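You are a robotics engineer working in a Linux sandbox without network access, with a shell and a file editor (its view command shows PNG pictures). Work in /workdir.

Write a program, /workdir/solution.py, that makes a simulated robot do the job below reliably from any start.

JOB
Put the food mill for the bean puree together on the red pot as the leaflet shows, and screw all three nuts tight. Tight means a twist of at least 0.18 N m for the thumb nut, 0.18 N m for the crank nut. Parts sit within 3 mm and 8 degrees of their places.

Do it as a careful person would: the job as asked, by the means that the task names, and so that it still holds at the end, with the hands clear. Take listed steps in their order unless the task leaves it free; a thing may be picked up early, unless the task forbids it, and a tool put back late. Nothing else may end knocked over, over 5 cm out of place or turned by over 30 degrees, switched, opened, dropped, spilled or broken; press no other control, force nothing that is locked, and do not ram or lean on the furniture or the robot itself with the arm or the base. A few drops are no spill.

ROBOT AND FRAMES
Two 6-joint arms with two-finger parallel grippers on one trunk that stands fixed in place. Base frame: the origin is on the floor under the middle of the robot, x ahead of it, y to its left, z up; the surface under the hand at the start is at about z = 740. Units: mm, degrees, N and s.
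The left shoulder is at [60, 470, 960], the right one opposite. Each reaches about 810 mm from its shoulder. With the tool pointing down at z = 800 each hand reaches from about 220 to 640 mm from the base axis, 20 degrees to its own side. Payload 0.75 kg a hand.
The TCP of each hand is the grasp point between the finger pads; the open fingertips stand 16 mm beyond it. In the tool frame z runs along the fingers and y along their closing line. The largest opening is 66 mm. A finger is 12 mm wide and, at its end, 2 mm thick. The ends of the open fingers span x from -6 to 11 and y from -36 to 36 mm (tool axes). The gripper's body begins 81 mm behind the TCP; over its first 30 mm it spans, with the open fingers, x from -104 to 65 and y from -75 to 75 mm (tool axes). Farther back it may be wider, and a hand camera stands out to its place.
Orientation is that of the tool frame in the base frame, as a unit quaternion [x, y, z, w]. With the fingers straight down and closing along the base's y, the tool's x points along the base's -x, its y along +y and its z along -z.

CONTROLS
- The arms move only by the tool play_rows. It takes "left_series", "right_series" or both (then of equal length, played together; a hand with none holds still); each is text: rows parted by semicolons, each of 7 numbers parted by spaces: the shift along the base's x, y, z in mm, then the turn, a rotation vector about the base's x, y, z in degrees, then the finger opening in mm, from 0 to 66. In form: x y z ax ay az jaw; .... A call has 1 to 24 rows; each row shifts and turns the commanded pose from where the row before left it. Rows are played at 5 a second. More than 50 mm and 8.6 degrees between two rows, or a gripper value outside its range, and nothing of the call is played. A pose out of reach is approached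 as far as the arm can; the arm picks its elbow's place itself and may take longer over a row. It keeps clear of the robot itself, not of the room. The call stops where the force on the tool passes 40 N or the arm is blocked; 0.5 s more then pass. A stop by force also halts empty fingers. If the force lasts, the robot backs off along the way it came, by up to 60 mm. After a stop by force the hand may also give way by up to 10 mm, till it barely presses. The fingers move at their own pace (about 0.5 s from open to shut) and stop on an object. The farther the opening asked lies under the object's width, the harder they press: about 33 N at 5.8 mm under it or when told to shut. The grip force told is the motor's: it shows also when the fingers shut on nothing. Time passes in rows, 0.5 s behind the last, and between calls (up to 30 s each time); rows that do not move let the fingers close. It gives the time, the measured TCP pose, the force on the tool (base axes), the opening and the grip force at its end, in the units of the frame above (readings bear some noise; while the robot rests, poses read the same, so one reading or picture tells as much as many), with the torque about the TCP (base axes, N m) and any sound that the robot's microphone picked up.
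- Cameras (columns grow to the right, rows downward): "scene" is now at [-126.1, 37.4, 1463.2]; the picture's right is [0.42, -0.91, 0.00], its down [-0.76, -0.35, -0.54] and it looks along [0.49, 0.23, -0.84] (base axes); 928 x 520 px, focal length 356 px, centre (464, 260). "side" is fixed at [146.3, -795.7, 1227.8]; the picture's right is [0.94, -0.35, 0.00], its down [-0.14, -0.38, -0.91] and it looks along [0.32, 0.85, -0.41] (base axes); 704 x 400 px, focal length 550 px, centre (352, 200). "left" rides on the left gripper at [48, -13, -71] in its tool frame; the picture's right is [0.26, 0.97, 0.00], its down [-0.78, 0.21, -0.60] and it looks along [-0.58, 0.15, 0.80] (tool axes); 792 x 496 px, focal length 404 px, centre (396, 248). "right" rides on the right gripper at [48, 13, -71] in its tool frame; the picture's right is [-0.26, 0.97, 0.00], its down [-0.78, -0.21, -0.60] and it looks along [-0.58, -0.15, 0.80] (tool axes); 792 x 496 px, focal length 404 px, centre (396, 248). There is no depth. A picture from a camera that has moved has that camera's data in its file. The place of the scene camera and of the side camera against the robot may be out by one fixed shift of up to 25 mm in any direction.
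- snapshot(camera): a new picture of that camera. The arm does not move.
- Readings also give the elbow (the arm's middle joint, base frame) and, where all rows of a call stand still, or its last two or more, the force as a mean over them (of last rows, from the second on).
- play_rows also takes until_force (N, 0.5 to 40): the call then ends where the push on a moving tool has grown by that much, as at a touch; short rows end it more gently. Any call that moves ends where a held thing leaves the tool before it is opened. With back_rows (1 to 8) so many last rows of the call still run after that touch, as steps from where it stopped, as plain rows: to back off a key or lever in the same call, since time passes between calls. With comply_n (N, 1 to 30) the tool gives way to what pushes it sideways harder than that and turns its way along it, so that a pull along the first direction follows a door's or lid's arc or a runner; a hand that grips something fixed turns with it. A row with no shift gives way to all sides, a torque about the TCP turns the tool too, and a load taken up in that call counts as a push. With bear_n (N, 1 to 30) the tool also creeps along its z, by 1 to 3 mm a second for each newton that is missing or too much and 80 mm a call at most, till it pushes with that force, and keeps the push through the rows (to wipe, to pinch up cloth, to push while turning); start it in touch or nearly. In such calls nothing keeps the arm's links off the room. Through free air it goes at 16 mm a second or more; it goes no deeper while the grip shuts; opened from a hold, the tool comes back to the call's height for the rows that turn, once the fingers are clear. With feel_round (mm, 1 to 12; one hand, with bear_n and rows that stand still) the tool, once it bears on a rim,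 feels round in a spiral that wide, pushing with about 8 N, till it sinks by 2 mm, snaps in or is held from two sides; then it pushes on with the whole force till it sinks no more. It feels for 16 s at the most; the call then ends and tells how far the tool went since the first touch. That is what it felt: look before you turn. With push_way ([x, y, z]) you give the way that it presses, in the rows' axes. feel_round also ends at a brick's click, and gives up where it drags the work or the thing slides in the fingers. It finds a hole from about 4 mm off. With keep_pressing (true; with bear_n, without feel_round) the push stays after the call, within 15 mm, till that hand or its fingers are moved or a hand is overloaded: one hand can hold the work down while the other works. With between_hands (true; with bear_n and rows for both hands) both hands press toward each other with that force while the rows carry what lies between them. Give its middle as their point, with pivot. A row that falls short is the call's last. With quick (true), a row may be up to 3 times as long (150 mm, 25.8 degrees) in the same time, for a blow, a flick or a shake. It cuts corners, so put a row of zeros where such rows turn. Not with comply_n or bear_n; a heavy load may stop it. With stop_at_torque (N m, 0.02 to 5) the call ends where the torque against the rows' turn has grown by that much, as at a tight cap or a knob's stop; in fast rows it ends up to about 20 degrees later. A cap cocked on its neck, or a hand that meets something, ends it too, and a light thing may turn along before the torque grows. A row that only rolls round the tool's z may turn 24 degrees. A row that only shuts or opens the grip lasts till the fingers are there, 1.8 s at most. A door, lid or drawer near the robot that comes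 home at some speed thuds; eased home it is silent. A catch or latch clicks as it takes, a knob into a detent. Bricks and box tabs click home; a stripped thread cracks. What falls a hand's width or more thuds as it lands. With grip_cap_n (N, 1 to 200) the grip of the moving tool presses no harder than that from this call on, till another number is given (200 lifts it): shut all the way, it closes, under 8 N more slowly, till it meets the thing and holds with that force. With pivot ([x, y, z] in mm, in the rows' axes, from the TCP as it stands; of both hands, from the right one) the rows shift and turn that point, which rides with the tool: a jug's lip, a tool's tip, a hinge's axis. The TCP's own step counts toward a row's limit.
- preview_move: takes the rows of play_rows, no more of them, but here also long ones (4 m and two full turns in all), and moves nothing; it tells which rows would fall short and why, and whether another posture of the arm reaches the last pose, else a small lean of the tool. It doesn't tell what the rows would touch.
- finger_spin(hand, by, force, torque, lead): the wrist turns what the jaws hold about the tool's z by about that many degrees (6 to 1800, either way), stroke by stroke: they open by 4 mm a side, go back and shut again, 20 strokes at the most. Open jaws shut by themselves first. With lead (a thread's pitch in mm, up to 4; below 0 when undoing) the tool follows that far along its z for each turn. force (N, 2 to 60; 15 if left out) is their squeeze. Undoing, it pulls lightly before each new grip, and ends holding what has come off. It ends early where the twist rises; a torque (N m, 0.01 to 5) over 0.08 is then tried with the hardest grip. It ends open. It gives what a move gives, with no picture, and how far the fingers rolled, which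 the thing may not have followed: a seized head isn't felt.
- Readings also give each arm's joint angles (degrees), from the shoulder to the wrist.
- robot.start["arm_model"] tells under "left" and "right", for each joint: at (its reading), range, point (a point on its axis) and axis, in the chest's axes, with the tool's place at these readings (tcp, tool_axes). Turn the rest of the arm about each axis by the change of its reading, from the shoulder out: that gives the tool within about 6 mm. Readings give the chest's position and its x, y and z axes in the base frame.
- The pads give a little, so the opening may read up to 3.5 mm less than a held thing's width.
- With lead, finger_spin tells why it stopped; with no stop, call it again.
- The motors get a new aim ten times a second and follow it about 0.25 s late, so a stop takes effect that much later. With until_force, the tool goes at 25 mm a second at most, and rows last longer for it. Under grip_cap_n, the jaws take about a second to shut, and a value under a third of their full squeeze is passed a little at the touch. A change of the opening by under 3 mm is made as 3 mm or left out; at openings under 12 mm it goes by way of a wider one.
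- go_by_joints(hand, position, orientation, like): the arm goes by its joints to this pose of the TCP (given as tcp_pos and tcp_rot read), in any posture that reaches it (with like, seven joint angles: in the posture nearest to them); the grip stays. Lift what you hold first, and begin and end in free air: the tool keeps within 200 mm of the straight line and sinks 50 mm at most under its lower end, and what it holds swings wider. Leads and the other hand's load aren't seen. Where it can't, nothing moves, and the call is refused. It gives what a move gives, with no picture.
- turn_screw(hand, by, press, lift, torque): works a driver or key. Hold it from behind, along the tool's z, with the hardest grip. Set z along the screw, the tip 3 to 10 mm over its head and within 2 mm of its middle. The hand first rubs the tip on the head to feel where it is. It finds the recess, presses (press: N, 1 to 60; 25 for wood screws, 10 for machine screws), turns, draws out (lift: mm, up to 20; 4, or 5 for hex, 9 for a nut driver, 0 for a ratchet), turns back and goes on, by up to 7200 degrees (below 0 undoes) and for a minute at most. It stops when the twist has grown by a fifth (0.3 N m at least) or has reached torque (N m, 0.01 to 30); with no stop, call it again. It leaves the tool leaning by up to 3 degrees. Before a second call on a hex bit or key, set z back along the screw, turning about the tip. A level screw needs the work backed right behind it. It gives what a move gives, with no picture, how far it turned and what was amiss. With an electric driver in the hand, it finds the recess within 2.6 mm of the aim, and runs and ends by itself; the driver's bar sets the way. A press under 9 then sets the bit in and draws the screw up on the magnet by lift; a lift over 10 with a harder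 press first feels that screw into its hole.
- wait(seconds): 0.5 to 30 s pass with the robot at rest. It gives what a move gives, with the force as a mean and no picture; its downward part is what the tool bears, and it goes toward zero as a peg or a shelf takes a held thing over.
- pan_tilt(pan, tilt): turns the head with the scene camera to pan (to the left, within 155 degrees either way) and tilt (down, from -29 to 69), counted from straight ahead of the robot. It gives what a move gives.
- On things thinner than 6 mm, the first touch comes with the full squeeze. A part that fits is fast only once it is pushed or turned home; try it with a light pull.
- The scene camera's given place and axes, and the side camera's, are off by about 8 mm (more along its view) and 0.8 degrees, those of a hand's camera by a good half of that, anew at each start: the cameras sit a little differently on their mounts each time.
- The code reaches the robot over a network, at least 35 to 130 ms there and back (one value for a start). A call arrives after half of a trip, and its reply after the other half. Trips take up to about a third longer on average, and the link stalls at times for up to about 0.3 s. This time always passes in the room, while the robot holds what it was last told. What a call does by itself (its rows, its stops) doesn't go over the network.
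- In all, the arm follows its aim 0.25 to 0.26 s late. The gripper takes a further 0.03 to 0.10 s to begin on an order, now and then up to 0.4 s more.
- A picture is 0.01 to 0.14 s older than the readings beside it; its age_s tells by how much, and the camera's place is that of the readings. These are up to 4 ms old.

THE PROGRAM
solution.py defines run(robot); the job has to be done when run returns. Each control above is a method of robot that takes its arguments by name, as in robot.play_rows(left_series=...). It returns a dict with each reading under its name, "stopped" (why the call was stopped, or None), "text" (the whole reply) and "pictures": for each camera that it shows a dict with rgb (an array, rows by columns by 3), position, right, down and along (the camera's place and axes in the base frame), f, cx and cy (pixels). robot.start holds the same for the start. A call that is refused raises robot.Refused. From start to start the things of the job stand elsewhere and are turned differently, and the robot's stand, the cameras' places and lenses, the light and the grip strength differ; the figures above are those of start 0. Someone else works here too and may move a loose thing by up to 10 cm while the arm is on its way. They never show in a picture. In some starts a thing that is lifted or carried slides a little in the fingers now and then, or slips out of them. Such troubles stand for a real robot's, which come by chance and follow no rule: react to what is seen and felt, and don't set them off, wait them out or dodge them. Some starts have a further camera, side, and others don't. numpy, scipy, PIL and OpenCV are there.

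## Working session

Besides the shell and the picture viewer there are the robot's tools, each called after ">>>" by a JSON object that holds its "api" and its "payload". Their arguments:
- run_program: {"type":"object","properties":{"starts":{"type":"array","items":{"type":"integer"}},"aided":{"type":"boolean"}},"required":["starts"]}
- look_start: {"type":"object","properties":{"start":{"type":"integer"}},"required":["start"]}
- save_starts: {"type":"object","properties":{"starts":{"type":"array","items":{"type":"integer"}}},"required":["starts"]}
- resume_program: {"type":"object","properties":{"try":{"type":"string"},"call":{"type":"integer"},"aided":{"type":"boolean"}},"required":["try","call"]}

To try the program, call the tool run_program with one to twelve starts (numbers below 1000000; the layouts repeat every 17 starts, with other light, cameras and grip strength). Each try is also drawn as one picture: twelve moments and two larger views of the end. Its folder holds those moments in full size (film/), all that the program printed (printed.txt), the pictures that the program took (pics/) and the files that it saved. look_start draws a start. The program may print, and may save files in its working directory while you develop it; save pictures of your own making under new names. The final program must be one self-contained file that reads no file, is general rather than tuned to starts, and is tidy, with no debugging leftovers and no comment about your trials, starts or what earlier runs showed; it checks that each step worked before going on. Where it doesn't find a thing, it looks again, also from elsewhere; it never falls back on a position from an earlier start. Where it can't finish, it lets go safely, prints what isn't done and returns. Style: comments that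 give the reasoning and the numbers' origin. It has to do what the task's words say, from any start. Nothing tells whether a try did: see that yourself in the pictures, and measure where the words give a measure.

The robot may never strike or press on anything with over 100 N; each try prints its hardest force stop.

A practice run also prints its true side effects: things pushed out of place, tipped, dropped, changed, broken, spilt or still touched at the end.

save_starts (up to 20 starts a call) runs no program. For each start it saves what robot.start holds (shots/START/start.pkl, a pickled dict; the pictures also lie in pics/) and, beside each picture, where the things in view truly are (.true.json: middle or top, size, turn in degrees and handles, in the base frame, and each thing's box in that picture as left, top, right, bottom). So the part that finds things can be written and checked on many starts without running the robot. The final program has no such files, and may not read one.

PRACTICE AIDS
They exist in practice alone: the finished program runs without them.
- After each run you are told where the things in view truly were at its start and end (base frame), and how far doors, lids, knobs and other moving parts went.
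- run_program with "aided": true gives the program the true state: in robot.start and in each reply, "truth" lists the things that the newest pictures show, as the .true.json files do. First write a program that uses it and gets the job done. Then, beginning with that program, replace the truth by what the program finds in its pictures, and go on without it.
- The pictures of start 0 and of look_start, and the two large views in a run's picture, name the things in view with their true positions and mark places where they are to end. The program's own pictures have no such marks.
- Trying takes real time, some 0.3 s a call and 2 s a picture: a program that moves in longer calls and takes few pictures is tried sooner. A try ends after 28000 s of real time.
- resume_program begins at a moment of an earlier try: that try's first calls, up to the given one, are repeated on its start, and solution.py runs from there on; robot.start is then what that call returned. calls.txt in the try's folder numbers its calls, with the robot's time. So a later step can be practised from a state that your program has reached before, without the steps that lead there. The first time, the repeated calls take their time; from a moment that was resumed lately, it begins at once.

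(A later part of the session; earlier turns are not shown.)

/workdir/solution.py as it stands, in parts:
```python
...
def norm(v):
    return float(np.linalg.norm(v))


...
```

```bash
cd /workdir && cp -r src old/src_040_paddle && rm -rf src && cp -r old/src_039 src && python build.py final >/dev/null && cmp solution.py runs/039_start107/solution.py && cmp solution.py old/final_039.py && echo identical; grep -nE "open\(|pickle|truth|import |\bprint\(" solution.py; grep -niE "#.*(trial|start [0-9]|earlier run|debug)" solution.py
python - <<'E'
import numpy as np
# true end places of the finished tries: pot, bowl, sieve, paddle, bush, bar, crank nut (x,y); yaws of pot, bowl, bar, crank
D={96:([(496,218),(497,217),(497,216),(496,216),(496,215),(497,216),(496,216)],(-108,71,-109,-105)),
97:([(468,199),(469,199),(469,198),(468,197),(468,197),(469,198),(468,197)],(-113,-113,-113,-109)),
98:([(479,195),(478,196),(479,195),(479,194),(479,195),(479,195),(479,194)],(-113,69,69,-107)),
99:([(450,222),(450,223),(451,222),(451,222),(451,222),(450,222),(451,222)],(-80,100,100,-78)),
100:([(423,163),(423,164),(423,163),(422,162),(423,162),(422,163),(423,162)],(-98,-98,82,-95)),
101:([(430,199),(430,200),(430,199),(430,199),(431,200),(430,200),(430,200)],(88,-93,-93,-90)),
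102:([(458,166),(457,167),(457,168),(456,167),(457,167),(457,167),(457,167)],(-109,-109,-109,-105)),
103:([(384,224),(384,225),(385,225),(385,225),(385,225),(384,226),(385,225)],(-89,-89,-90,-86)),
104:([(383,159),(383,160),(382,160),(382,160),(382,159),(383,161),(382,160)],(-88,-87,94,-85)),
106:([(388,166),(388,167),(389,167),(388,166),(389,166),(388,167),(388,166)],(-88,94,94,-84)),
107:([(436,170),(436,171),(435,171),(434,170),(435,171),(436,171),(435,170)],(-110,-110,-110,-105))}
for n,(p,y) in D.items():
    p=np.array(p,float); print(n,'off pot axis max %.1f mm'%np.linalg.norm(p-p[0],axis=1).max(),'yaw max',max(abs((a-y[0]+90)%180-90) for a in y))
E
```

```text
identical
15:import copy
16:import functools
18:import cv2
19:import numpy as np
495:    def is_open(self, pixels):
527:        keep &= view.is_open(pixels) & (length > 0.002 * view.f / np.maximum(seen[:, 2], 1))
543:        return offsets, view.edge_strength(pixels, self.normals) * view.is_open(pixels)
1643:                    and view.is_open(view.project(T[:3, 3]))):
2773:                print('Trouble with the %s: %s.' % (part.name, trouble))
2785:        print('The hands may not be clear: %s.' % trouble)
2787:        print('The mill is together, and its three nuts are tight.')
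2790:        print('Not done: %s.' % ', '.join(undone + ['setting crank and bowl square']))
96 off pot axis max 3.0 mm yaw max 3
97 off pot axis max 2.0 mm yaw max 4
98 off pot axis max 1.4 mm yaw max 6
99 off pot axis max 1.0 mm yaw max 2
100 off pot axis max 1.4 mm yaw max 3
101 off pot axis max 1.4 mm yaw max 2
102 off pot axis max 2.2 mm yaw max 4
103 off pot axis max 2.0 mm yaw max 3
104 off pot axis max 2.0 mm yaw max 3
106 off pot axis max 1.4 mm yaw max 4
107 off pot axis max 2.0 mm yaw max 5
```

View /workdir/runs/039_start103/film.png

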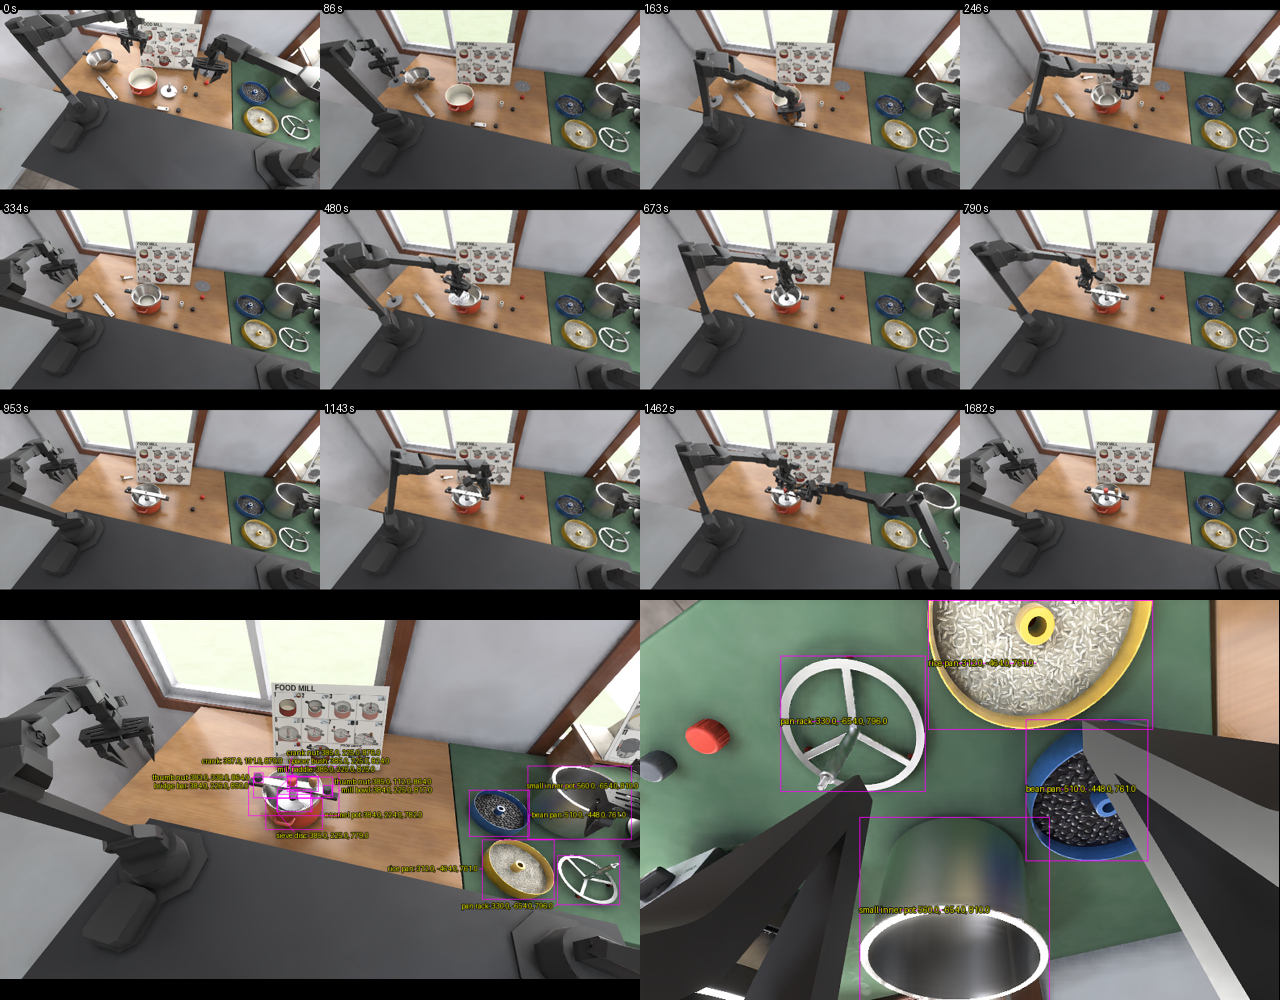

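>>> {"api": "run_program", "payload": {"starts": [96], "aided": true}}

```text
start 96: the program ran to its end; ended at 1610 s after 838 calls; force stops 0; side effects: none; picture: runs/041_start96/film.png
truly, at the start (base frame, mm): enamel pot middle [551.0, 195.0, 782.0], turned -86.0 degrees; mill bowl middle [561.0, 525.0, 790.0], turned 66.0 degrees; sieve disc middle [508.0, -265.0, 749.0], turned -77.0 degrees; mill paddle middle [495.0, -16.0, 792.0], turned -24.0 degrees; spacer bush middle [326.0, 217.0, 761.0], turned 105.0 degrees; bridge bar middle [332.0, 397.0, 745.0], turned 84.0 degrees; crank middle [368.0, -85.0, 763.0], turned 100.0 degrees; thumb nut middle [358.0, -204.0, 749.0], turned 92.0 degrees; thumb nut middle [387.0, 41.0, 749.0], turned -108.0 degrees; crank nut middle [537.0, -142.0, 751.0], turned -121.0 degrees
truly, at the end (base frame, mm): enamel pot middle [492.0, 214.0, 782.0], turned -111.0 degrees; mill bowl middle [492.0, 212.0, 817.0], turned 69.0 degrees; sieve disc middle [492.0, 212.0, 779.0], turned 69.0 degrees; mill paddle middle [492.0, 211.0, 825.0], turned -116.0 degrees; spacer bush middle [492.0, 211.0, 824.0], turned 47.0 degrees; bridge bar middle [493.0, 211.0, 850.0], turned -111.0 degrees; crank middle [481.0, 180.0, 879.0], turned -108.0 degrees; thumb nut middle [451.0, 106.0, 864.0], turned -76.0 degrees; thumb nut middle [533.0, 317.0, 864.0], turned -90.0 degrees; crank nut middle [492.0, 211.0, 876.0], turned -6.0 degrees; rice pan middle [412.0, -564.0, 761.0], turned -90.0 degrees; pan rack middle [430.0, -754.0, 796.0], turned -90.0 degrees; bean pan middle [610.0, -548.0, 761.0], turned -90.0 degrees
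The mill is together, and its three nuts are tight.
```

```bash
cd /workdir && cmp solution.py old/final_039.py && echo identical
```

```text
identical
```

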